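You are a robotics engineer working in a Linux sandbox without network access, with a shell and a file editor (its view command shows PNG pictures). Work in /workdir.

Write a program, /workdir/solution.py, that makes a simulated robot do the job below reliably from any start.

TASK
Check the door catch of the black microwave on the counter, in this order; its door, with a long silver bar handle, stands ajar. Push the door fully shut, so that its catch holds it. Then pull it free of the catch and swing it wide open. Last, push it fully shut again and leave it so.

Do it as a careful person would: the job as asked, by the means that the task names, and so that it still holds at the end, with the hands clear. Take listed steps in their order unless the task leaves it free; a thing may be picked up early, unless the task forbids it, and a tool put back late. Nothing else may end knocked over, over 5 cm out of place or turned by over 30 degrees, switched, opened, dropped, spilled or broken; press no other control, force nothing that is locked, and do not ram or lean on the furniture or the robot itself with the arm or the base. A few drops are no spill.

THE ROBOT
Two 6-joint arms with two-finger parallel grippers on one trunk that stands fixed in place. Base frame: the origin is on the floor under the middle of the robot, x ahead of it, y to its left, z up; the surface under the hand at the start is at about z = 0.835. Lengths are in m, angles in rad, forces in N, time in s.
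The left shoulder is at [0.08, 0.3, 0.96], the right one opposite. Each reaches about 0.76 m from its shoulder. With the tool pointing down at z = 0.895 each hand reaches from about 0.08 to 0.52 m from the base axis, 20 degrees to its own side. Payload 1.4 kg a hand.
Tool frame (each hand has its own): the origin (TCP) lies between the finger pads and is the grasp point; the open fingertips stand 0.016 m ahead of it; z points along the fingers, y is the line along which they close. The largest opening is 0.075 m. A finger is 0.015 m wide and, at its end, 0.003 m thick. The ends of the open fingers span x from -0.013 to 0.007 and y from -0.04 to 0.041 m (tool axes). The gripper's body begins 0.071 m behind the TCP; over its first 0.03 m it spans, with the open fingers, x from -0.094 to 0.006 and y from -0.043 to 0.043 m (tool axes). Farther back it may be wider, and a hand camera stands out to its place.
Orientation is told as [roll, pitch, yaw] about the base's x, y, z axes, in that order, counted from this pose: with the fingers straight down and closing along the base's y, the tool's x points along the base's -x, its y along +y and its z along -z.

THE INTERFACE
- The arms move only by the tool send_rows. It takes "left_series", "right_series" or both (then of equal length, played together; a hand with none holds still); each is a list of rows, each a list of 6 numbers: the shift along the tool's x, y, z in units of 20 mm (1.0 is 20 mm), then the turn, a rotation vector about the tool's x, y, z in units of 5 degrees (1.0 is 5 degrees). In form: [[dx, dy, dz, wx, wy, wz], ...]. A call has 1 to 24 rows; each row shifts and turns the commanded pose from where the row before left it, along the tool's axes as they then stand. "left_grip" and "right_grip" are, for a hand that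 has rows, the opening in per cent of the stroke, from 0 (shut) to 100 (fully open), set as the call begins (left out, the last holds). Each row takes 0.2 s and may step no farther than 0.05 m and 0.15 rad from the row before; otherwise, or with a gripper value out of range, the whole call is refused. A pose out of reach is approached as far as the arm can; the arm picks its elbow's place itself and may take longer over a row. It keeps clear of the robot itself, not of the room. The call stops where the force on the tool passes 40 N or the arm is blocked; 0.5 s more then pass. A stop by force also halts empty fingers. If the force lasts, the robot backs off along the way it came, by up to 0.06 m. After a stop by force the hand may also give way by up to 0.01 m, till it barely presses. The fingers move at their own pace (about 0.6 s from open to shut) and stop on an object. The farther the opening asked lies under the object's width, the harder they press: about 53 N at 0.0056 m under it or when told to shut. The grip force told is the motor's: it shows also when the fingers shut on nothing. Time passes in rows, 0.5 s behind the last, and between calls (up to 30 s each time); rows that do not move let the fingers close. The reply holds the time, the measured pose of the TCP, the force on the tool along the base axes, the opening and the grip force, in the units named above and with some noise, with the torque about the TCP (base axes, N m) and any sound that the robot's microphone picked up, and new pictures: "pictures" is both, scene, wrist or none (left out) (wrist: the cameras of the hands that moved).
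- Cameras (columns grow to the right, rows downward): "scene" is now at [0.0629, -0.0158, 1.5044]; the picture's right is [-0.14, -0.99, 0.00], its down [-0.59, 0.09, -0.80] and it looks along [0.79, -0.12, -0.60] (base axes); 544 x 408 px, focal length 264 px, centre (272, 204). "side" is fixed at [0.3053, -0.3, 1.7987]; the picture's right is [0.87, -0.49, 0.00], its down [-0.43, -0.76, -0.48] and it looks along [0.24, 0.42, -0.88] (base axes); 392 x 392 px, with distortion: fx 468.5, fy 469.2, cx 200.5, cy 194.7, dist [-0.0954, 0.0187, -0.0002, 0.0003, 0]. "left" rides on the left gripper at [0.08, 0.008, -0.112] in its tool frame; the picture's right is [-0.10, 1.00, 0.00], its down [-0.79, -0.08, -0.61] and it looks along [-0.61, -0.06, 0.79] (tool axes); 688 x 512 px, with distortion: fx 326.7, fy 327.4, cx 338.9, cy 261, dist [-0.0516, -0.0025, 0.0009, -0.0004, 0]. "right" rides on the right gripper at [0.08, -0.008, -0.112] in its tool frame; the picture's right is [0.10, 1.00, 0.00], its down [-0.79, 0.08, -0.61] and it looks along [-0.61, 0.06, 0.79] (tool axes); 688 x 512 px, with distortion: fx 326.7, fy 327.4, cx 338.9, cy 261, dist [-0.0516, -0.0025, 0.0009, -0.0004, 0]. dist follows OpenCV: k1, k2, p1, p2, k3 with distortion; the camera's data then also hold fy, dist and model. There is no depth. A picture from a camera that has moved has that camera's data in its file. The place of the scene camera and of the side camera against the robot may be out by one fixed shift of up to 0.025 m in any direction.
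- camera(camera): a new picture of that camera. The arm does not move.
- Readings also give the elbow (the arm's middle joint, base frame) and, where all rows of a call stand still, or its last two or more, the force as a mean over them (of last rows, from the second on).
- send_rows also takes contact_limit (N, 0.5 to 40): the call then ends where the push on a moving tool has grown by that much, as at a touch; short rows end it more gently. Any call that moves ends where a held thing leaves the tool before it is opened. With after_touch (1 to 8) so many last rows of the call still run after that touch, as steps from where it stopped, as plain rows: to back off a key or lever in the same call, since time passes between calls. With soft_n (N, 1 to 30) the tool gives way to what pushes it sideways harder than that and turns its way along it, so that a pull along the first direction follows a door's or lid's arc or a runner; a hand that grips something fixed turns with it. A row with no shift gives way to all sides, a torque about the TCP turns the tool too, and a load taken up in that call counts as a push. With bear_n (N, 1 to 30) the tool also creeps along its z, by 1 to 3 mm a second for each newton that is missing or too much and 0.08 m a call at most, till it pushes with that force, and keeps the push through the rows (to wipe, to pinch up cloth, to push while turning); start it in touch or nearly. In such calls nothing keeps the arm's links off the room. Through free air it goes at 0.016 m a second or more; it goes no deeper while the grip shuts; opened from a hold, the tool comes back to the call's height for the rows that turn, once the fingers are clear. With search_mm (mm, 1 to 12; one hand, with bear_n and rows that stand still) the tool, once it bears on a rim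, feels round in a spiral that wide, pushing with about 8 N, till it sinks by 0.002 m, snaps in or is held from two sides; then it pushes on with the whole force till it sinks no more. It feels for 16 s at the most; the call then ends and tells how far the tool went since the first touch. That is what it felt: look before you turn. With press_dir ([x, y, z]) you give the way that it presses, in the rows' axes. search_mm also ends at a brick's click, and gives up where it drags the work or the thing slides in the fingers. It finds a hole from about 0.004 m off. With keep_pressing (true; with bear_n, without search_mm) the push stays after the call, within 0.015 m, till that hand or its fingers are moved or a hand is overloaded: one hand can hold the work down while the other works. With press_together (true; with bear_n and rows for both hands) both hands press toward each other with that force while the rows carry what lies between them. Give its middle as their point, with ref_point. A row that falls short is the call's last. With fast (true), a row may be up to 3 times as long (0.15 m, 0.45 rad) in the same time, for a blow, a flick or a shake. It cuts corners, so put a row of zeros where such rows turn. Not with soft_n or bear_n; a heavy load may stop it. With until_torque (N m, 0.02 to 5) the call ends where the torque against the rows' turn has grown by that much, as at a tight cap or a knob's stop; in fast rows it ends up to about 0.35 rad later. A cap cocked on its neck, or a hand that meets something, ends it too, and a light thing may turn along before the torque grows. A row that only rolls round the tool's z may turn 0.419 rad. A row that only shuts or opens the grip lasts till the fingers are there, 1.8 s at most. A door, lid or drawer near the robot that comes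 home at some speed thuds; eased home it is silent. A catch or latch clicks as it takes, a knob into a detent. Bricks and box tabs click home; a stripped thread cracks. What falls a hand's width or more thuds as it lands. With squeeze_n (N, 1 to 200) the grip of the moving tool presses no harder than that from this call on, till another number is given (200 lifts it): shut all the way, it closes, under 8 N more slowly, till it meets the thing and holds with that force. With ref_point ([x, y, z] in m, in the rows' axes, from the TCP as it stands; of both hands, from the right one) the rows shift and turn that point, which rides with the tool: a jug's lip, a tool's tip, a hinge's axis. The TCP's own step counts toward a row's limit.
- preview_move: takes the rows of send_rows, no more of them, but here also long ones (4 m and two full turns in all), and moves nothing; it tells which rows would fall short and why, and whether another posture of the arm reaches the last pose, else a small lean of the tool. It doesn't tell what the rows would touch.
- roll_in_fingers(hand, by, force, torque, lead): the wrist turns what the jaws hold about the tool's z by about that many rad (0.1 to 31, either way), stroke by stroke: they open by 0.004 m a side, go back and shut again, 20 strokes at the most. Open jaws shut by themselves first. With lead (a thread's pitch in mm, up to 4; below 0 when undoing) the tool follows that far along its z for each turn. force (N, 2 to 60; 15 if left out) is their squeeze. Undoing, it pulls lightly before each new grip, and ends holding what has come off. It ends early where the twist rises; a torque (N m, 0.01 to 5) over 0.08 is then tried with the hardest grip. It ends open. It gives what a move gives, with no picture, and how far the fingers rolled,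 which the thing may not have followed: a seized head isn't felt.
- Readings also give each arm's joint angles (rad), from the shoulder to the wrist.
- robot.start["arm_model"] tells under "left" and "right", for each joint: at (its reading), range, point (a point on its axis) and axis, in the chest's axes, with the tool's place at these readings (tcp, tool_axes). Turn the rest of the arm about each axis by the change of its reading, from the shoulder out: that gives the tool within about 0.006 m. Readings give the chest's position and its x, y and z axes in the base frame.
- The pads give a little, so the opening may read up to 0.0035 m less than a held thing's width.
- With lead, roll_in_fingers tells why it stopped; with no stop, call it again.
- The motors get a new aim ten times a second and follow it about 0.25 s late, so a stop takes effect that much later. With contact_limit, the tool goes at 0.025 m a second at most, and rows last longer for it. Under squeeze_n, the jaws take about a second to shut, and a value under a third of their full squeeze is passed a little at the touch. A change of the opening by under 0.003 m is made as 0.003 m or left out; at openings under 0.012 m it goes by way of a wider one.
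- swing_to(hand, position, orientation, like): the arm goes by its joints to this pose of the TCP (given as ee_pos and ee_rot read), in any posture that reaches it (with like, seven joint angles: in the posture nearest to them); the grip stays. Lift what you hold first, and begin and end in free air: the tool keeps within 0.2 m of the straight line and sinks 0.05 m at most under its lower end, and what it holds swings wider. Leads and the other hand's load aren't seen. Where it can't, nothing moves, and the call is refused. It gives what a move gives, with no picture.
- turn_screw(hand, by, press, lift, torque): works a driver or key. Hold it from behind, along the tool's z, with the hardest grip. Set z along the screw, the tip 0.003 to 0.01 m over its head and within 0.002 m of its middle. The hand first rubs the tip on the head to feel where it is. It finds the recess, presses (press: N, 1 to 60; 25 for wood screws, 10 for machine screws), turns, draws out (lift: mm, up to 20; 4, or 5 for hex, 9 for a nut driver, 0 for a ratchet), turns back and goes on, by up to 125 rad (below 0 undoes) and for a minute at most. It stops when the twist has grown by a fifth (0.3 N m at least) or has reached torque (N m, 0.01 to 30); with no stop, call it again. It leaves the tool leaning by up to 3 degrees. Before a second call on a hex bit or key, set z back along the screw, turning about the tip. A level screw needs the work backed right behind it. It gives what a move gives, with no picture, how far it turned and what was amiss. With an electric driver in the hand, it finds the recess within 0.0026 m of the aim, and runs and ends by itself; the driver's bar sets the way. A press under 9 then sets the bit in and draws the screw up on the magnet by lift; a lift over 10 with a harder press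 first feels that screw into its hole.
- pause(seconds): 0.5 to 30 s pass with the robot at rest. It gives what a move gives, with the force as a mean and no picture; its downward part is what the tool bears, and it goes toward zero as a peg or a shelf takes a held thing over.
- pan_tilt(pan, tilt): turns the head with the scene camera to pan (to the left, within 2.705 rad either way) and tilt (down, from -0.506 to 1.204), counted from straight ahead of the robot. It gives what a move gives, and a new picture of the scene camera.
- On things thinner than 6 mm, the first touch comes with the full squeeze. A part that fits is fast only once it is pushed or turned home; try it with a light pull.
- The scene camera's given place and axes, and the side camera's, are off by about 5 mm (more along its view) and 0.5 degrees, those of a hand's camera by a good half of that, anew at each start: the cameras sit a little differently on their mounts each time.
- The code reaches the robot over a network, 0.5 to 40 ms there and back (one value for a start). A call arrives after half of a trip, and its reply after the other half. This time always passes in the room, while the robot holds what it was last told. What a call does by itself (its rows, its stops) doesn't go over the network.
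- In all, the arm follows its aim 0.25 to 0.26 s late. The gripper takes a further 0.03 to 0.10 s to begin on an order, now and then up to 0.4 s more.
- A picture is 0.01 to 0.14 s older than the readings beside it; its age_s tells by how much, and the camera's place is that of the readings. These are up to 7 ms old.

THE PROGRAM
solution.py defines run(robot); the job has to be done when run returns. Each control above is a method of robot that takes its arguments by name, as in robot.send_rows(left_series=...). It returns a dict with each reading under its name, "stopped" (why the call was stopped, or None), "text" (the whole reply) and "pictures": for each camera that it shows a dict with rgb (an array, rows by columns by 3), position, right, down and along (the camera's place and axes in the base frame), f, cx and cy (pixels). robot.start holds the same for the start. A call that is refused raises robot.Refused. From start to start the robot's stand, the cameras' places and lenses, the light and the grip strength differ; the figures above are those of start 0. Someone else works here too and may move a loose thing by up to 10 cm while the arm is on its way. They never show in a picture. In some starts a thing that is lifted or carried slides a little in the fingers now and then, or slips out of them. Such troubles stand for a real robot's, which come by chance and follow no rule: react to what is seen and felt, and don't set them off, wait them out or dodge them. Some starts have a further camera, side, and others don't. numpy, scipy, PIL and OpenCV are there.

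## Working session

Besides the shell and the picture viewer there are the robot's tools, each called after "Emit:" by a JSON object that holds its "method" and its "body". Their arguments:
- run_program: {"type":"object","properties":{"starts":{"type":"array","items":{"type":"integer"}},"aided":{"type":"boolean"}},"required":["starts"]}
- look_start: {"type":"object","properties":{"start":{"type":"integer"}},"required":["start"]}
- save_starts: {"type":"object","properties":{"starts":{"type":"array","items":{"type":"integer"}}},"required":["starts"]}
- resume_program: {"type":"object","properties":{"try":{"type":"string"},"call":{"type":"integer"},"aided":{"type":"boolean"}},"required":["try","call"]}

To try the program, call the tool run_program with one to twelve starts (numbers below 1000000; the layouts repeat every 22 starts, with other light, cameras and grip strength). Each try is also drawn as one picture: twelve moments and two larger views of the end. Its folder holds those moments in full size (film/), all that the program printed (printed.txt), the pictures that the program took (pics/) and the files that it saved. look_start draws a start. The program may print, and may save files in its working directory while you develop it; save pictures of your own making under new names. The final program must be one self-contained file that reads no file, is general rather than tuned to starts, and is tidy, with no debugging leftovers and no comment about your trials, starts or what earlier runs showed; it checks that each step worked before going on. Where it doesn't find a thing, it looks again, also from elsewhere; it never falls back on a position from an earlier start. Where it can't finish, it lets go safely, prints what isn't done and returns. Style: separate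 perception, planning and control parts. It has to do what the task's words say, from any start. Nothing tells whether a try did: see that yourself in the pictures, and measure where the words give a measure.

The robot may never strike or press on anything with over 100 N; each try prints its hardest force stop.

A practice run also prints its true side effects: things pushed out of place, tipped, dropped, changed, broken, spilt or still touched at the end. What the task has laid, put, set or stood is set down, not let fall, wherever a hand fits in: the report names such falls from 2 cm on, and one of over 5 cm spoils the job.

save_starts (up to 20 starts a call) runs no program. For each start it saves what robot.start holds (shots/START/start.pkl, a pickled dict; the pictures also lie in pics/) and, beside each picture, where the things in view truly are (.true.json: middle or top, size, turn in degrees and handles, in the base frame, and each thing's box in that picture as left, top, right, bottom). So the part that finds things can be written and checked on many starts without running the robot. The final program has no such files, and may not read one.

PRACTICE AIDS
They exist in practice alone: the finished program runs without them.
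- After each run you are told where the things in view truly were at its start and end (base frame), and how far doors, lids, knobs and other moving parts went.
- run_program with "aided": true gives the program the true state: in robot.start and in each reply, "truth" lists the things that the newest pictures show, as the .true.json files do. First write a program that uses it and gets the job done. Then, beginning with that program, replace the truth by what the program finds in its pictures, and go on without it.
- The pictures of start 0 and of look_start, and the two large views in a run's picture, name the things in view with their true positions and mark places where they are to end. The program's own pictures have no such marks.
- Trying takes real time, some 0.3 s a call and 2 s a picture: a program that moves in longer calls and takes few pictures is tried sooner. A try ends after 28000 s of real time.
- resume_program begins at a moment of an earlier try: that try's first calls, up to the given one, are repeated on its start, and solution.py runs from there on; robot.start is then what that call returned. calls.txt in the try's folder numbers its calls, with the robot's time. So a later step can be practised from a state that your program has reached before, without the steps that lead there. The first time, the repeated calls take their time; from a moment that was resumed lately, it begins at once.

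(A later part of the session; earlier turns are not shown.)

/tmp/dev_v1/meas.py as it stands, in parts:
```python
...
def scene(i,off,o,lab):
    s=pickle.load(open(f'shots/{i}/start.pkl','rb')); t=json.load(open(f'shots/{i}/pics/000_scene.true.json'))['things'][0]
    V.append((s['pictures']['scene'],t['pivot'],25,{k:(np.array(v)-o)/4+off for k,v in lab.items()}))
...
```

Emit:
{"method": "run_program", "body": {"starts": [110,223,336,449,551,664,782,894,992,1108,1231,1337]}}

```text
start 110: the program ran to its end; ended at 199 s after 79 calls; force stops 0; side effects: none; picture: runs/013_start110/film.png
truly, at the start (base frame, m): microwave door middle [0.686, -0.055, 0.991], turned to 25.0 degrees (shut 0.0, open 100.0); microwave timer dial middle [0.549, -0.257, 0.943], turned to -0.0 degrees (shut 0.0, open 300.0); microwave power dial middle [0.549, -0.257, 1.051], turned to 180.0 degrees (shut 0.0, open 180.0); sandwich press plate middle [0.276, -0.672, 0.921], turned to -0.0 degrees (shut 0.0, open 100.0); sandwich press middle [0.294, -0.69, 0.866], turned -135.0 degrees; top tool drawer middle [0.527, -0.456, 0.592], slid to 0.0 (shut 0.0, open 0.39)
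truly, at the end (base frame, m): microwave door middle [0.731, -0.114, 0.991], turned to -0.0 degrees (shut 0.0, open 100.0); microwave power dial middle [0.549, -0.257, 1.051], turned to 180.0 degrees (shut 0.0, open 180.0); microwave timer dial middle [0.549, -0.257, 0.943], turned to -0.0 degrees (shut 0.0, open 300.0); sandwich press plate middle [0.276, -0.672, 0.921], turned to -0.0 degrees (shut 0.0, open 100.0); sandwich press middle [0.294, -0.69, 0.866], turned -135.0 degrees; toaster oven timer dial middle [0.68, -0.342, 1.208], turned to -0.0 degrees (shut 0.0, open 270.0)
truly, parts that move: microwave door turns from 0 (shut) to 100 (open) degrees: 25 at the start, -0 to 93.6 on the way, -0 at the end; microwave timer dial turns from 0 (shut) to 300 (open) degrees: -0 at the start, -0 to -0 on the way, -0 at the end; microwave power dial turns from 0 (shut) to 180 (open) degrees: 180 at the start, 180 to 180 on the way, 180 at the end; sandwich press plate turns from 0 (shut) to 100 (open) degrees: -0 at the start, -0 to -0 on the way, -0 at the end; top tool drawer slides from 0 (shut) to 390 (open) mm: 0 at the start, 0 to 0 on the way, 0 at the end; toaster oven timer dial turns from 0 (shut) to 270 (open) degrees: -0 at the start, -0 to -0 on the way, -0 at the end; microwave turntable turns from 0 (shut) to 90 (open) degrees: 0 at the start, 0 to 0 on the way, 0 at the end; toaster oven door turns from 0 (shut) to 88 (open) degrees: -0 at the start, -0 to -0 on the way, -0 at the end
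Done: push the door shut (door at 0.7 degrees).
Done: pull it wide open (door at 92.9 degrees).
Done: push it shut again (door at 0.6 degrees).

start 223: the program ran to its end; ended at 205 s after 81 calls; force stops 0; side effects: none; picture: runs/013_start223/film.png
truly, at the start (base frame, m): microwave door middle [0.686, -0.055, 0.991], turned to 25.0 degrees (shut 0.0, open 100.0); microwave timer dial middle [0.549, -0.257, 0.943], turned to -0.0 degrees (shut 0.0, open 300.0); microwave power dial middle [0.549, -0.257, 1.051], turned to 180.0 degrees (shut 0.0, open 180.0); sandwich press plate middle [0.276, -0.672, 0.921], turned to -0.0 degrees (shut 0.0, open 100.0); sandwich press middle [0.294, -0.69, 0.866], turned -135.0 degrees; top tool drawer middle [0.527, -0.456, 0.592], slid to 0.0 (shut 0.0, open 0.39)
truly, at the end (base frame, m): microwave door middle [0.731, -0.114, 0.991], turned to 0.0 degrees (shut 0.0, open 100.0); microwave power dial middle [0.549, -0.257, 1.051], turned to 180.0 degrees (shut 0.0, open 180.0); microwave timer dial middle [0.549, -0.257, 0.943], turned to -0.0 degrees (shut 0.0, open 300.0); sandwich press plate middle [0.276, -0.672, 0.921], turned to -0.0 degrees (shut 0.0, open 100.0); sandwich press middle [0.294, -0.69, 0.866], turned -135.0 degrees; toaster oven timer dial middle [0.68, -0.342, 1.208], turned to -0.0 degrees (shut 0.0, open 270.0)
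truly, parts that move: microwave door turns from 0 (shut) to 100 (open) degrees: 25 at the start, 0 to 94.8 on the way, 0 at the end; microwave timer dial turns from 0 (shut) to 300 (open) degrees: -0 at the start, -0 to -0 on the way, -0 at the end; microwave power dial turns from 0 (shut) to 180 (open) degrees: 180 at the start, 180 to 180 on the way, 180 at the end; sandwich press plate turns from 0 (shut) to 100 (open) degrees: -0 at the start, -0 to -0 on the way, -0 at the end; top tool drawer slides from 0 (shut) to 390 (open) mm: 0 at the start, 0 to 0 on the way, 0 at the end; toaster oven timer dial turns from 0 (shut) to 270 (open) degrees: -0 at the start, -0 to -0 on the way, -0 at the end; microwave turntable turns from 0 (shut) to 90 (open) degrees: 0 at the start, 0 to 0 on the way, 0 at the end; toaster oven door turns from 0 (shut) to 88 (open) degrees: -0 at the start, -0 to -0 on the way, -0 at the end
Done: push the door shut (door at 0.5 degrees).
Done: pull it wide open (door at 94.4 degrees).
Done: push it shut again (door at 0.5 degrees).

start 336: the program ran to its end; ended at 200 s after 81 calls; force stops 0; side effects: none; picture: runs/013_start336/film.png
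truly, at the start (base frame, m): microwave door middle [0.686, -0.055, 0.991], turned to 25.0 degrees (shut 0.0, open 100.0); microwave timer dial middle [0.549, -0.257, 0.943], turned to -0.0 degrees (shut 0.0, open 300.0); microwave power dial middle [0.549, -0.257, 1.051], turned to 180.0 degrees (shut 0.0, open 180.0); sandwich press plate middle [0.276, -0.672, 0.921], turned to -0.0 degrees (shut 0.0, open 100.0); sandwich press middle [0.294, -0.69, 0.866], turned -135.0 degrees; top tool drawer middle [0.527, -0.456, 0.592], slid to 0.0 (shut 0.0, open 0.39)
truly, at the end (base frame, m): microwave door middle [0.731, -0.114, 0.991], turned to 0.0 degrees (shut 0.0, open 100.0); microwave power dial middle [0.549, -0.257, 1.051], turned to 180.0 degrees (shut 0.0, open 180.0); microwave timer dial middle [0.549, -0.257, 0.943], turned to -0.0 degrees (shut 0.0, open 300.0); sandwich press plate middle [0.276, -0.672, 0.921], turned to -0.0 degrees (shut 0.0, open 100.0); sandwich press middle [0.294, -0.69, 0.866], turned -135.0 degrees; toaster oven timer dial middle [0.68, -0.342, 1.208], turned to -0.0 degrees (shut 0.0, open 270.0)
truly, parts that move: microwave door turns from 0 (shut) to 100 (open) degrees: 25 at the start, 0 to 96.5 on the way, 0 at the end; microwave timer dial turns from 0 (shut) to 300 (open) degrees: -0 at the start, -0 to -0 on the way, -0 at the end; microwave power dial turns from 0 (shut) to 180 (open) degrees: 180 at the start, 180 to 180 on the way, 180 at the end; sandwich press plate turns from 0 (shut) to 100 (open) degrees: -0 at the start, -0 to -0 on the way, -0 at the end; top tool drawer slides from 0 (shut) to 390 (open) mm: 0 at the start, 0 to 0 on the way, 0 at the end; toaster oven timer dial turns from 0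 (shut) to 270 (open) degrees: -0 at the start, -0 to -0 on the way, -0 at the end; microwave turntable turns from 0 (shut) to 90 (open) degrees: 0 at the start, 0 to 0 on the way, 0 at the end; toaster oven temperature dial turns from 0 (shut) to 270 (open) degrees: 0 at the start, 0 to 0 on the way, 0 at the end
Done: push the door shut (door at 0.7 degrees).
Done: pull it wide open (door at 96.4 degrees).
Done: push it shut again (door at 0.7 degrees).

start 449: the program ran to its end; ended at 199 s after 79 calls; force stops 0; side effects: none; picture: runs/013_start449/film.png
truly, at the start (base frame, m): microwave door middle [0.686, -0.055, 0.991], turned to 25.0 degrees (shut 0.0, open 100.0); microwave timer dial middle [0.549, -0.257, 0.943], turned to -0.0 degrees (shut 0.0, open 300.0); microwave power dial middle [0.549, -0.257, 1.051], turned to 180.0 degrees (shut 0.0, open 180.0); sandwich press plate middle [0.276, -0.672, 0.921], turned to -0.0 degrees (shut 0.0, open 100.0); sandwich press middle [0.294, -0.69, 0.866], turned -135.0 degrees; top tool drawer middle [0.527, -0.456, 0.592], slid to 0.0 (shut 0.0, open 0.39)
truly, at the end (base frame, m): microwave door middle [0.731, -0.114, 0.991], turned to 0.0 degrees (shut 0.0, open 100.0); microwave power dial middle [0.549, -0.257, 1.051], turned to 180.0 degrees (shut 0.0, open 180.0); microwave timer dial middle [0.549, -0.257, 0.943], turned to -0.0 degrees (shut 0.0, open 300.0); sandwich press plate middle [0.276, -0.672, 0.921], turned to -0.0 degrees (shut 0.0, open 100.0); sandwich press middle [0.294, -0.69, 0.866], turned -135.0 degrees; toaster oven timer dial middle [0.68, -0.342, 1.208], turned to -0.0 degrees (shut 0.0, open 270.0)
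truly, parts that move: microwave door turns from 0 (shut) to 100 (open) degrees: 25 at the start, 0 to 94.9 on the way, 0 at the end; microwave timer dial turns from 0 (shut) to 300 (open) degrees: -0 at the start, -0 to -0 on the way, -0 at the end; microwave power dial turns from 0 (shut) to 180 (open) degrees: 180 at the start, 180 to 180 on the way, 180 at the end; sandwich press plate turns from 0 (shut) to 100 (open) degrees: -0 at the start, -0 to -0 on the way, -0 at the end; top tool drawer slides from 0 (shut) to 390 (open) mm: 0 at the start, 0 to 0 on the way, 0 at the end; toaster oven timer dial turns from 0 (shut) to 270 (open) degrees: -0 at the start, -0 to -0 on the way, -0 at the end; microwave turntable turns from 0 (shut) to 90 (open) degrees: 0 at the start, 0 to 0 on the way, 0 at the end; toaster oven door turns from 0 (shut) to 88 (open) degrees: -0 at the start, -0 to -0 on the way, -0 at the end
Done: push the door shut (door at 0.9 degrees).
Done: pull it wide open (door at 94.1 degrees).
Done: push it shut again (door at 0.8 degrees).

start 551: the program ran to its end; ended at 202 s after 79 calls; force stops 0; side effects: none; picture: runs/013_start551/film.png
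truly, at the start (base frame, m): microwave door middle [0.686, -0.126, 0.991], turned to 25.0 degrees (shut 0.0, open 100.0); microwave timer dial middle [0.549, -0.328, 0.943], turned to -0.0 degrees (shut 0.0, open 300.0); microwave power dial middle [0.549, -0.328, 1.051], turned to 180.0 degrees (shut 0.0, open 180.0); top tool drawer middle [0.527, -0.527, 0.592], slid to 0.0 (shut 0.0, open 0.39)
truly, at the end (base frame, m): microwave door middle [0.731, -0.185, 0.991], turned to -0.0 degrees (shut 0.0, open 100.0); microwave power dial middle [0.549, -0.328, 1.051], turned to 180.0 degrees (shut 0.0, open 180.0); microwave timer dial middle [0.549, -0.328, 0.943], turned to -0.0 degrees (shut 0.0, open 300.0); toaster oven timer dial middle [0.68, -0.413, 1.208], turned to -0.0 degrees (shut 0.0, open 270.0)
truly, parts that move: microwave door turns from 0 (shut) to 100 (open) degrees: 25 at the start, 0 to 95 on the way, -0 at the end; microwave timer dial turns from 0 (shut) to 300 (open) degrees: -0 at the start, -0 to -0 on the way, -0 at the end; microwave power dial turns from 0 (shut) to 180 (open) degrees: 180 at the start, 180 to 180 on the way, 180 at the end; top tool drawer slides from 0 (shut) to 390 (open) mm: 0 at the start, 0 to 0 on the way, 0 at the end; sandwich press plate turns from 0 (shut) to 100 (open) degrees: -0 at the start, -0 to -0 on the way, -0 at the end; toaster oven timer dial turns from 0 (shut) to 270 (open) degrees: -0 at the start, -0 to -0 on the way, -0 at the end; microwave turntable turns from 0 (shut) to 90 (open) degrees: 0 at the start, 0 to 0 on the way, 0 at the end; toaster oven door turns from 0 (shut) to 88 (open) degrees: -0 at the start, -0 to -0 on the way, -0 at the end
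Done: push the door shut (door at 0.6 degrees).
Done: pull it wide open (door at 94.5 degrees).
Done: push it shut again (door at 0.8 degrees).

start 664: the program ran to its end; ended at 200 s after 79 calls; force stops 0; side effects: none; picture: runs/013_start664/film.png
truly, at the start (base frame, m): microwave door middle [0.686, -0.126, 0.991], turned to 25.0 degrees (shut 0.0, open 100.0); microwave timer dial middle [0.549, -0.328, 0.943], turned to -0.0 degrees (shut 0.0, open 300.0); microwave power dial middle [0.549, -0.328, 1.051], turned to 180.0 degrees (shut 0.0, open 180.0); top tool drawer middle [0.527, -0.527, 0.592], slid to 0.0 (shut 0.0, open 0.39)
truly, at the end (base frame, m): microwave door middle [0.731, -0.185, 0.991], turned to -0.0 degrees (shut 0.0, open 100.0); microwave power dial middle [0.549, -0.328, 1.051], turned to 180.0 degrees (shut 0.0, open 180.0); microwave timer dial middle [0.549, -0.328, 0.943], turned to -0.0 degrees (shut 0.0, open 300.0); toaster oven timer dial middle [0.68, -0.413, 1.208], turned to -0.0 degrees (shut 0.0, open 270.0)
truly, parts that move: microwave door turns from 0 (shut) to 100 (open) degrees: 25 at the start, -0 to 94.9 on the way, -0 at the end; microwave timer dial turns from 0 (shut) to 300 (open) degrees: -0 at the start, -0 to -0 on the way, -0 at the end; microwave power dial turns from 0 (shut) to 180 (open) degrees: 180 at the start, 180 to 180 on the way, 180 at the end; top tool drawer slides from 0 (shut) to 390 (open) mm: 0 at the start, 0 to 0 on the way, 0 at the end; toaster oven timer dial turns from 0 (shut) to 270 (open) degrees: -0 at the start, -0 to -0 on the way, -0 at the end; microwave turntable turns from 0 (shut) to 90 (open) degrees: 0 at the start, 0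 to 0 on the way, 0 at the end; toaster oven door turns from 0 (shut) to 88 (open) degrees: -0 at the start, -0 to -0 on the way, -0 at the end; toaster oven temperature dial turns from 0 (shut) to 270 (open) degrees: 0 at the start, 0 to 0 on the way, 0 at the end
Done: push the door shut (door at 0.7 degrees).
Done: pull it wide open (door at 94.2 degrees).
Done: push it shut again (door at 0.6 degrees).

start 782: the program ran to its end; ended at 195 s after 77 calls; force stops 0; side effects: none; picture: runs/013_start782/film.png
truly, at the start (base frame, m): microwave door middle [0.686, -0.126, 0.991], turned to 25.0 degrees (shut 0.0, open 100.0); microwave timer dial middle [0.549, -0.328, 0.943], turned to -0.0 degrees (shut 0.0, open 300.0); microwave power dial middle [0.549, -0.328, 1.051], turned to 180.0 degrees (shut 0.0, open 180.0); top tool drawer middle [0.527, -0.527, 0.592], slid to 0.0 (shut 0.0, open 0.39)
truly, at the end (base frame, m): microwave door middle [0.731, -0.185, 0.991], turned to -0.0 degrees (shut 0.0, open 100.0); microwave power dial middle [0.549, -0.328, 1.051], turned to 180.0 degrees (shut 0.0, open 180.0); microwave timer dial middle [0.549, -0.328, 0.943], turned to -0.0 degrees (shut 0.0, open 300.0); toaster oven timer dial middle [0.68, -0.413, 1.208], turned to -0.0 degrees (shut 0.0, open 270.0)
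truly, parts that move: microwave door turns from 0 (shut) to 100 (open) degrees: 25 at the start, -0 to 93.9 on the way, -0 at the end; microwave timer dial turns from 0 (shut) to 300 (open) degrees: -0 at the start, -0 to -0 on the way, -0 at the end; microwave power dial turns from 0 (shut) to 180 (open) degrees: 180 at the start, 180 to 180 on the way, 180 at the end; top tool drawer slides from 0 (shut) to 390 (open) mm: 0 at the start, 0 to 0 on the way, 0 at the end; sandwich press plate turns from 0 (shut) to 100 (open) degrees: -0 at the start, -0 to -0 on the way, -0 at the end; toaster oven timer dial turns from 0 (shut) to 270 (open) degrees: -0 at the start, -0 to -0 on the way, -0 at the end; microwave turntable turns from 0 (shut) to 90 (open) degrees: 0 at the start, 0 to 0 on the way, 0 at the end; toaster oven door turns from 0 (shut) to 88 (open) degrees: -0 at the start, -0 to -0 on the way, -0 at the end
Done: push the door shut (door at 1.0 degrees).
Done: pull it wide open (door at 94.8 degrees).
Done: push it shut again (door at 1.1 degrees).

start 894: the program ran to its end; ended at 197 s after 78 calls; force stops 0; side effects: none; picture: runs/013_start894/film.png
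truly, at the start (base frame, m): microwave door middle [0.686, -0.126, 0.991], turned to 25.0 degrees (shut 0.0, open 100.0); microwave timer dial middle [0.549, -0.328, 0.943], turned to -0.0 degrees (shut 0.0, open 300.0); microwave power dial middle [0.549, -0.328, 1.051], turned to 180.0 degrees (shut 0.0, open 180.0); top tool drawer middle [0.527, -0.527, 0.592], slid to 0.0 (shut 0.0, open 0.39)
truly, at the end (base frame, m): microwave door middle [0.731, -0.185, 0.991], turned to -0.0 degrees (shut 0.0, open 100.0); microwave power dial middle [0.549, -0.328, 1.051], turned to 180.0 degrees (shut 0.0, open 180.0); microwave timer dial middle [0.549, -0.328, 0.943], turned to -0.0 degrees (shut 0.0, open 300.0); toaster oven timer dial middle [0.68, -0.413, 1.208], turned to -0.0 degrees (shut 0.0, open 270.0)
truly, parts that move: microwave door turns from 0 (shut) to 100 (open) degrees: 25 at the start, 0 to 93.9 on the way, -0 at the end; microwave timer dial turns from 0 (shut) to 300 (open) degrees: -0 at the start, -0 to -0 on the way, -0 at the end; microwave power dial turns from 0 (shut) to 180 (open) degrees: 180 at the start, 180 to 180 on the way, 180 at the end; top tool drawer slides from 0 (shut) to 390 (open) mm: 0 at the start, 0 to 0 on the way, 0 at the end; sandwich press plate turns from 0 (shut) to 100 (open) degrees: -0 at the start, -0 to -0 on the way, -0 at the end; toaster oven timer dial turns from 0 (shut) to 270 (open) degrees: -0 at the start, -0 to -0 on the way, -0 at the end; microwave turntable turns from 0 (shut) to 90 (open) degrees: 0 at the start, 0 to 0 on the way, 0 at the end; toaster oven door turns from 0 (shut) to 88 (open) degrees: -0 at the start, -0 to -0 on the way, -0 at the end
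Done: push the door shut (door at 1.1 degrees).
Done: pull it wide open (door at 92.7 degrees).
Done: push it shut again (door at 1.0 degrees).

start 992: the program ran to its end; ended at 207 s after 83 calls; force stops 0; side effects: none; picture: runs/013_start992/film.png
truly, at the start (base frame, m): microwave door middle [0.651, -0.09, 0.991], turned to 25.0 degrees (shut 0.0, open 100.0); microwave timer dial middle [0.514, -0.293, 0.943], turned to -0.0 degrees (shut 0.0, open 300.0); microwave power dial middle [0.514, -0.293, 1.051], turned to 180.0 degrees (shut 0.0, open 180.0); top tool drawer middle [0.491, -0.491, 0.592], slid to 0.0 (shut 0.0, open 0.39)
truly, at the end (base frame, m): microwave door middle [0.696, -0.15, 0.991], turned to 0.0 degrees (shut 0.0, open 100.0); microwave power dial middle [0.514, -0.293, 1.051], turned to 180.0 degrees (shut 0.0, open 180.0); microwave timer dial middle [0.514, -0.293, 0.943], turned to -0.0 degrees (shut 0.0, open 300.0); toaster oven timer dial middle [0.644, -0.378, 1.208], turned to -0.0 degrees (shut 0.0, open 270.0); sandwich press plate middle [0.241, -0.708, 0.921], turned to -0.0 degrees (shut 0.0, open 100.0); sandwich press middle [0.259, -0.725, 0.866], turned -135.0 degrees; toaster oven temperature dial middle [0.644, -0.378, 1.284], turned to 0.0 degrees (shut 0.0, open 270.0)
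truly, parts that move: microwave door turns from 0 (shut) to 100 (open) degrees: 25 at the start, -0 to 96.3 on the way, 0 at the end; microwave timer dial turns from 0 (shut) to 300 (open) degrees: -0 at the start, -0 to -0 on the way, -0 at the end; microwave power dial turns from 0 (shut) to 180 (open) degrees: 180 at the start, 180 to 180 on the way, 180 at the end; top tool drawer slides from 0 (shut) to 390 (open) mm: 0 at the start, 0 to 0 on the way, 0 at the end; toaster oven timer dial turns from 0 (shut) to 270 (open) degrees: -0 at the start, -0 to -0 on the way, -0 at the end; microwave turntable turns from 0 (shut) to 90 (open) degrees: 0 at the start, 0 to 0 on the way, 0 at the end; toaster oven door turns from 0 (shut) to 88 (open) degrees: -0 at the start, -0 to -0 on the way, -0 at the end; toaster oven temperature dial turns from 0 (shut) to 270 (open) degrees: 0 at the start, 0 to 0 on the way, 0 at the end
Done: push the door shut (door at 0.4 degrees).
Done: pull it wide open (door at 94.7 degrees).
Done: push it shut again (door at 0.4 degrees).

start 1108: the program ran to its end; ended at 204 s after 81 calls; force stops 0; side effects: none; picture: runs/013_start1108/film.png
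truly, at the start (base frame, m): microwave door middle [0.651, -0.09, 0.991], turned to 25.0 degrees (shut 0.0, open 100.0); microwave timer dial middle [0.514, -0.293, 0.943], turned to -0.0 degrees (shut 0.0, open 300.0); microwave power dial middle [0.514, -0.293, 1.051], turned to 180.0 degrees (shut 0.0, open 180.0); top tool drawer middle [0.491, -0.491, 0.592], slid to 0.0 (shut 0.0, open 0.39)
truly, at the end (base frame, m): microwave door middle [0.696, -0.15, 0.991], turned to -0.0 degrees (shut 0.0, open 100.0); microwave power dial middle [0.514, -0.293, 1.051], turned to 180.0 degrees (shut 0.0, open 180.0); microwave timer dial middle [0.514, -0.293, 0.943], turned to -0.0 degrees (shut 0.0, open 300.0); toaster oven timer dial middle [0.644, -0.378, 1.208], turned to -0.0 degrees (shut 0.0, open 270.0); sandwich press plate middle [0.241, -0.708, 0.921], turned to -0.0 degrees (shut 0.0, open 100.0); toaster oven temperature dial middle [0.644, -0.378, 1.284], turned to 0.0 degrees (shut 0.0, open 270.0)
truly, parts that move: microwave door turns from 0 (shut) to 100 (open) degrees: 25 at the start, -0 to 96.3 on the way, -0 at the end; microwave timer dial turns from 0 (shut) to 300 (open) degrees: -0 at the start, -0 to -0 on the way, -0 at the end; microwave power dial turns from 0 (shut) to 180 (open) degrees: 180 at the start, 180 to 180 on the way, 180 at the end; top tool drawer slides from 0 (shut) to 390 (open) mm: 0 at the start, 0 to 0 on the way, 0 at the end; toaster oven timer dial turns from 0 (shut) to 270 (open) degrees: -0 at the start, -0 to -0 on the way, -0 at the end; microwave turntable turns from 0 (shut) to 90 (open) degrees: 0 at the start, 0 to 0 on the way, 0 at the end; toaster oven door turns from 0 (shut) to 88 (open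) degrees: -0 at the start, -0 to -0 on the way, -0 at the end; toaster oven temperature dial turns from 0 (shut) to 270 (open) degrees: 0 at the start, 0 to 0 on the way, 0 at the end
Done: push the door shut (door at 0.6 degrees).
Done: pull it wide open (door at 96.0 degrees).
Done: push it shut again (door at 0.6 degrees).

start 1231: the program ran to its end; ended at 203 s after 82 calls; force stops 0; side effects: none; picture: runs/013_start1231/film.png
truly, at the start (base frame, m): microwave door middle [0.651, -0.09, 0.991], turned to 25.0 degrees (shut 0.0, open 100.0); microwave timer dial middle [0.514, -0.293, 0.943], turned to -0.0 degrees (shut 0.0, open 300.0); microwave power dial middle [0.514, -0.293, 1.051], turned to 180.0 degrees (shut 0.0, open 180.0); top tool drawer middle [0.491, -0.491, 0.592], slid to 0.0 (shut 0.0, open 0.39)
truly, at the end (base frame, m): microwave door middle [0.696, -0.15, 0.991], turned to -0.0 degrees (shut 0.0, open 100.0); microwave power dial middle [0.514, -0.293, 1.051], turned to 180.0 degrees (shut 0.0, open 180.0); microwave timer dial middle [0.514, -0.293, 0.943], turned to -0.0 degrees (shut 0.0, open 300.0); toaster oven timer dial middle [0.644, -0.378, 1.208], turned to -0.0 degrees (shut 0.0, open 270.0); sandwich press middle [0.259, -0.725, 0.866], turned -135.0 degrees; toaster oven temperature dial middle [0.644, -0.378, 1.284], turned to 0.0 degrees (shut 0.0, open 270.0)
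truly, parts that move: microwave door turns from 0 (shut) to 100 (open) degrees: 25 at the start, -0 to 96.1 on the way, -0 at the end; microwave timer dial turns from 0 (shut) to 300 (open) degrees: -0 at the start, -0 to -0 on the way, -0 at the end; microwave power dial turns from 0 (shut) to 180 (open) degrees: 180 at the start, 180 to 180 on the way, 180 at the end; top tool drawer slides from 0 (shut) to 390 (open) mm: 0 at the start, 0 to 0 on the way, 0 at the end; toaster oven timer dial turns from 0 (shut) to 270 (open) degrees: -0 at the start, -0 to -0 on the way, -0 at the end; microwave turntable turns from 0 (shut) to 90 (open) degrees: 0 at the start, 0 to 0 on the way, 0 at the end; toaster oven door turns from 0 (shut) to 88 (open) degrees: -0 at the start, -0 to -0 on the way, -0 at the end; toaster oven temperature dial turns from 0 (shut) to 270 (open) degrees: 0 at the start, 0 to 0 on the way, 0 at the end
Done: push the door shut (door at 0.7 degrees).
Done: pull it wide open (door at 94.8 degrees).
Done: push it shut again (door at 0.6 degrees).

start 1337: the program ran to its end; ended at 199 s after 79 calls; force stops 0; side effects: none; picture: runs/013_start1337/film.png
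truly, at the start (base frame, m): microwave door middle [0.651, -0.09, 0.991], turned to 25.0 degrees (shut 0.0, open 100.0); microwave timer dial middle [0.514, -0.293, 0.943], turned to -0.0 degrees (shut 0.0, open 300.0); microwave power dial middle [0.514, -0.293, 1.051], turned to 180.0 degrees (shut 0.0, open 180.0); top tool drawer middle [0.491, -0.491, 0.592], slid to 0.0 (shut 0.0, open 0.39)
truly, at the end (base frame, m): microwave door middle [0.696, -0.15, 0.991], turned to -0.0 degrees (shut 0.0, open 100.0); microwave power dial middle [0.514, -0.293, 1.051], turned to 180.0 degrees (shut 0.0, open 180.0); microwave timer dial middle [0.514, -0.293, 0.943], turned to -0.0 degrees (shut 0.0, open 300.0); toaster oven timer dial middle [0.644, -0.378, 1.208], turned to -0.0 degrees (shut 0.0, open 270.0); sandwich press plate middle [0.241, -0.708, 0.921], turned to -0.0 degrees (shut 0.0, open 100.0); toaster oven temperature dial middle [0.644, -0.378, 1.284], turned to 0.0 degrees (shut 0.0, open 270.0); sandwich press middle [0.259, -0.725, 0.866], turned -135.0 degrees
truly, parts that move: microwave door turns from 0 (shut) to 100 (open) degrees: 25 at the start, -0 to 94.3 on the way, -0 at the end; microwave timer dial turns from 0 (shut) to 300 (open) degrees: -0 at the start, -0 to -0 on the way, -0 at the end; microwave power dial turns from 0 (shut) to 180 (open) degrees: 180 at the start, 180 to 180 on the way, 180 at the end; top tool drawer slides from 0 (shut) to 390 (open) mm: 0 at the start, 0 to 0 on the way, 0 at the end; toaster oven timer dial turns from 0 (shut) to 270 (open) degrees: -0 at the start, -0 to -0 on the way, -0 at the end; microwave turntable turns from 0 (shut) to 90 (open) degrees: 0 at the start, 0 to 0 on the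 way, 0 at the end; toaster oven door turns from 0 (shut) to 88 (open) degrees: -0 at the start, -0 to -0 on the way, -0 at the end; toaster oven temperature dial turns from 0 (shut) to 270 (open) degrees: 0 at the start, 0 to 0 on the way, 0 at the end
Done: push the door shut (door at 1.0 degrees).
Done: pull it wide open (door at 94.2 degrees).
Done: push it shut again (door at 0.8 degrees).
```

```bash
cd /workdir && md5sum solution.py && grep -l "Trying again\|Not done" runs/013_*/printed.txt; python - <<'E'
import cv2,numpy as np,glob
rows=[]
for s in [110,223,336,449,551,664,782,894,992,1108,1231,1337]:
    f=sorted(glob.glob(f'runs/013_start{s}/pics/*scene.png')+glob.glob(f'runs/013_start{s}/pics/*scene.jpg')); print(s,len(f),end='; ')
    t=[cv2.resize((255*(cv2.imread(x)[100:320,150:430]/255.)**.6).astype(np.uint8),(150,118)) for x in f[2:]][:10]
    t+=[np.zeros_like(t[0])]*(10-len(t)); r=np.hstack(t); cv2.putText(r,str(s),(3,14),0,.5,(0,255,255)); rows.append(r)
cv2.imwrite('/tmp/final.png',np.vstack(rows))
E
```

```text
b7d692ccc61aad20739ad9491f655242  solution.py
110 9; 223 9; 336 9; 449 9; 551 9; 664 9; 782 9; 894 9; 992 9; 1108 9; 1231 10; 1337 9; 
```

View /tmp/final.png

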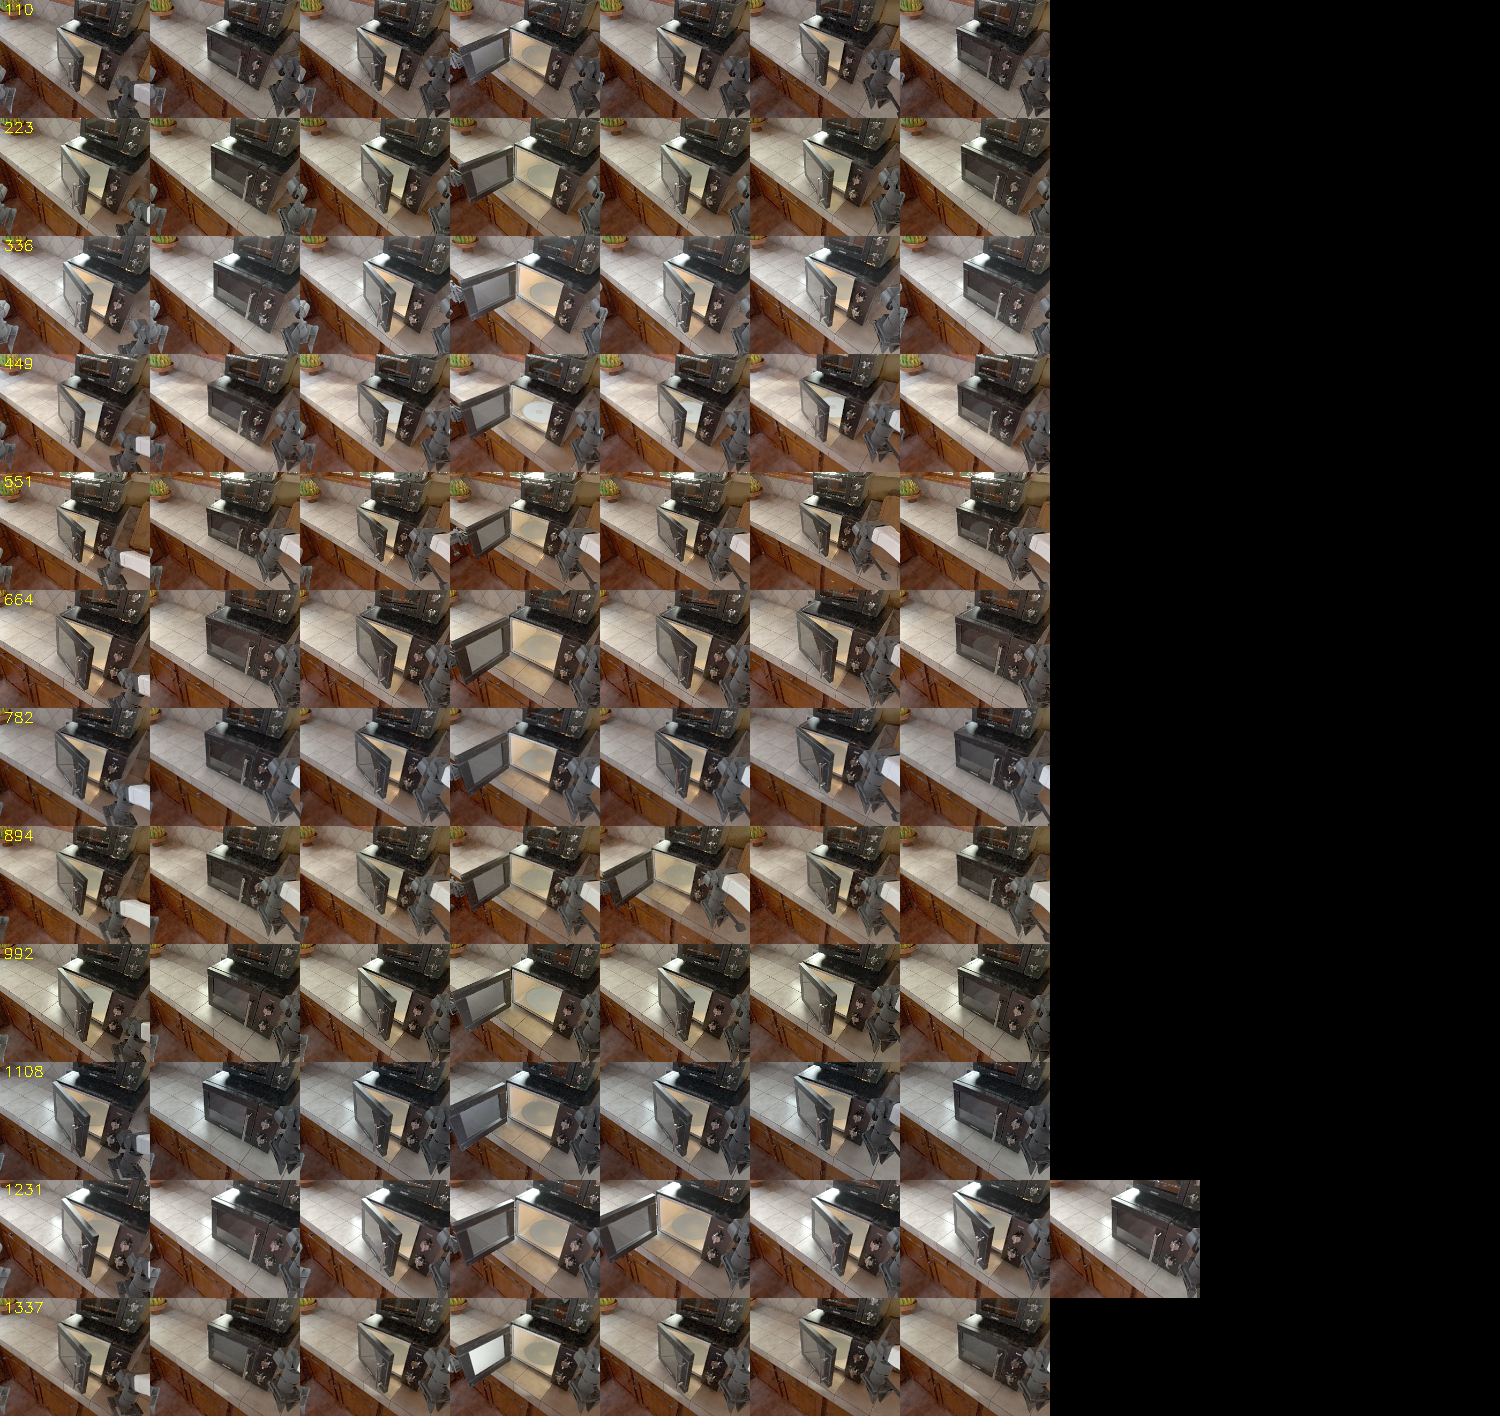

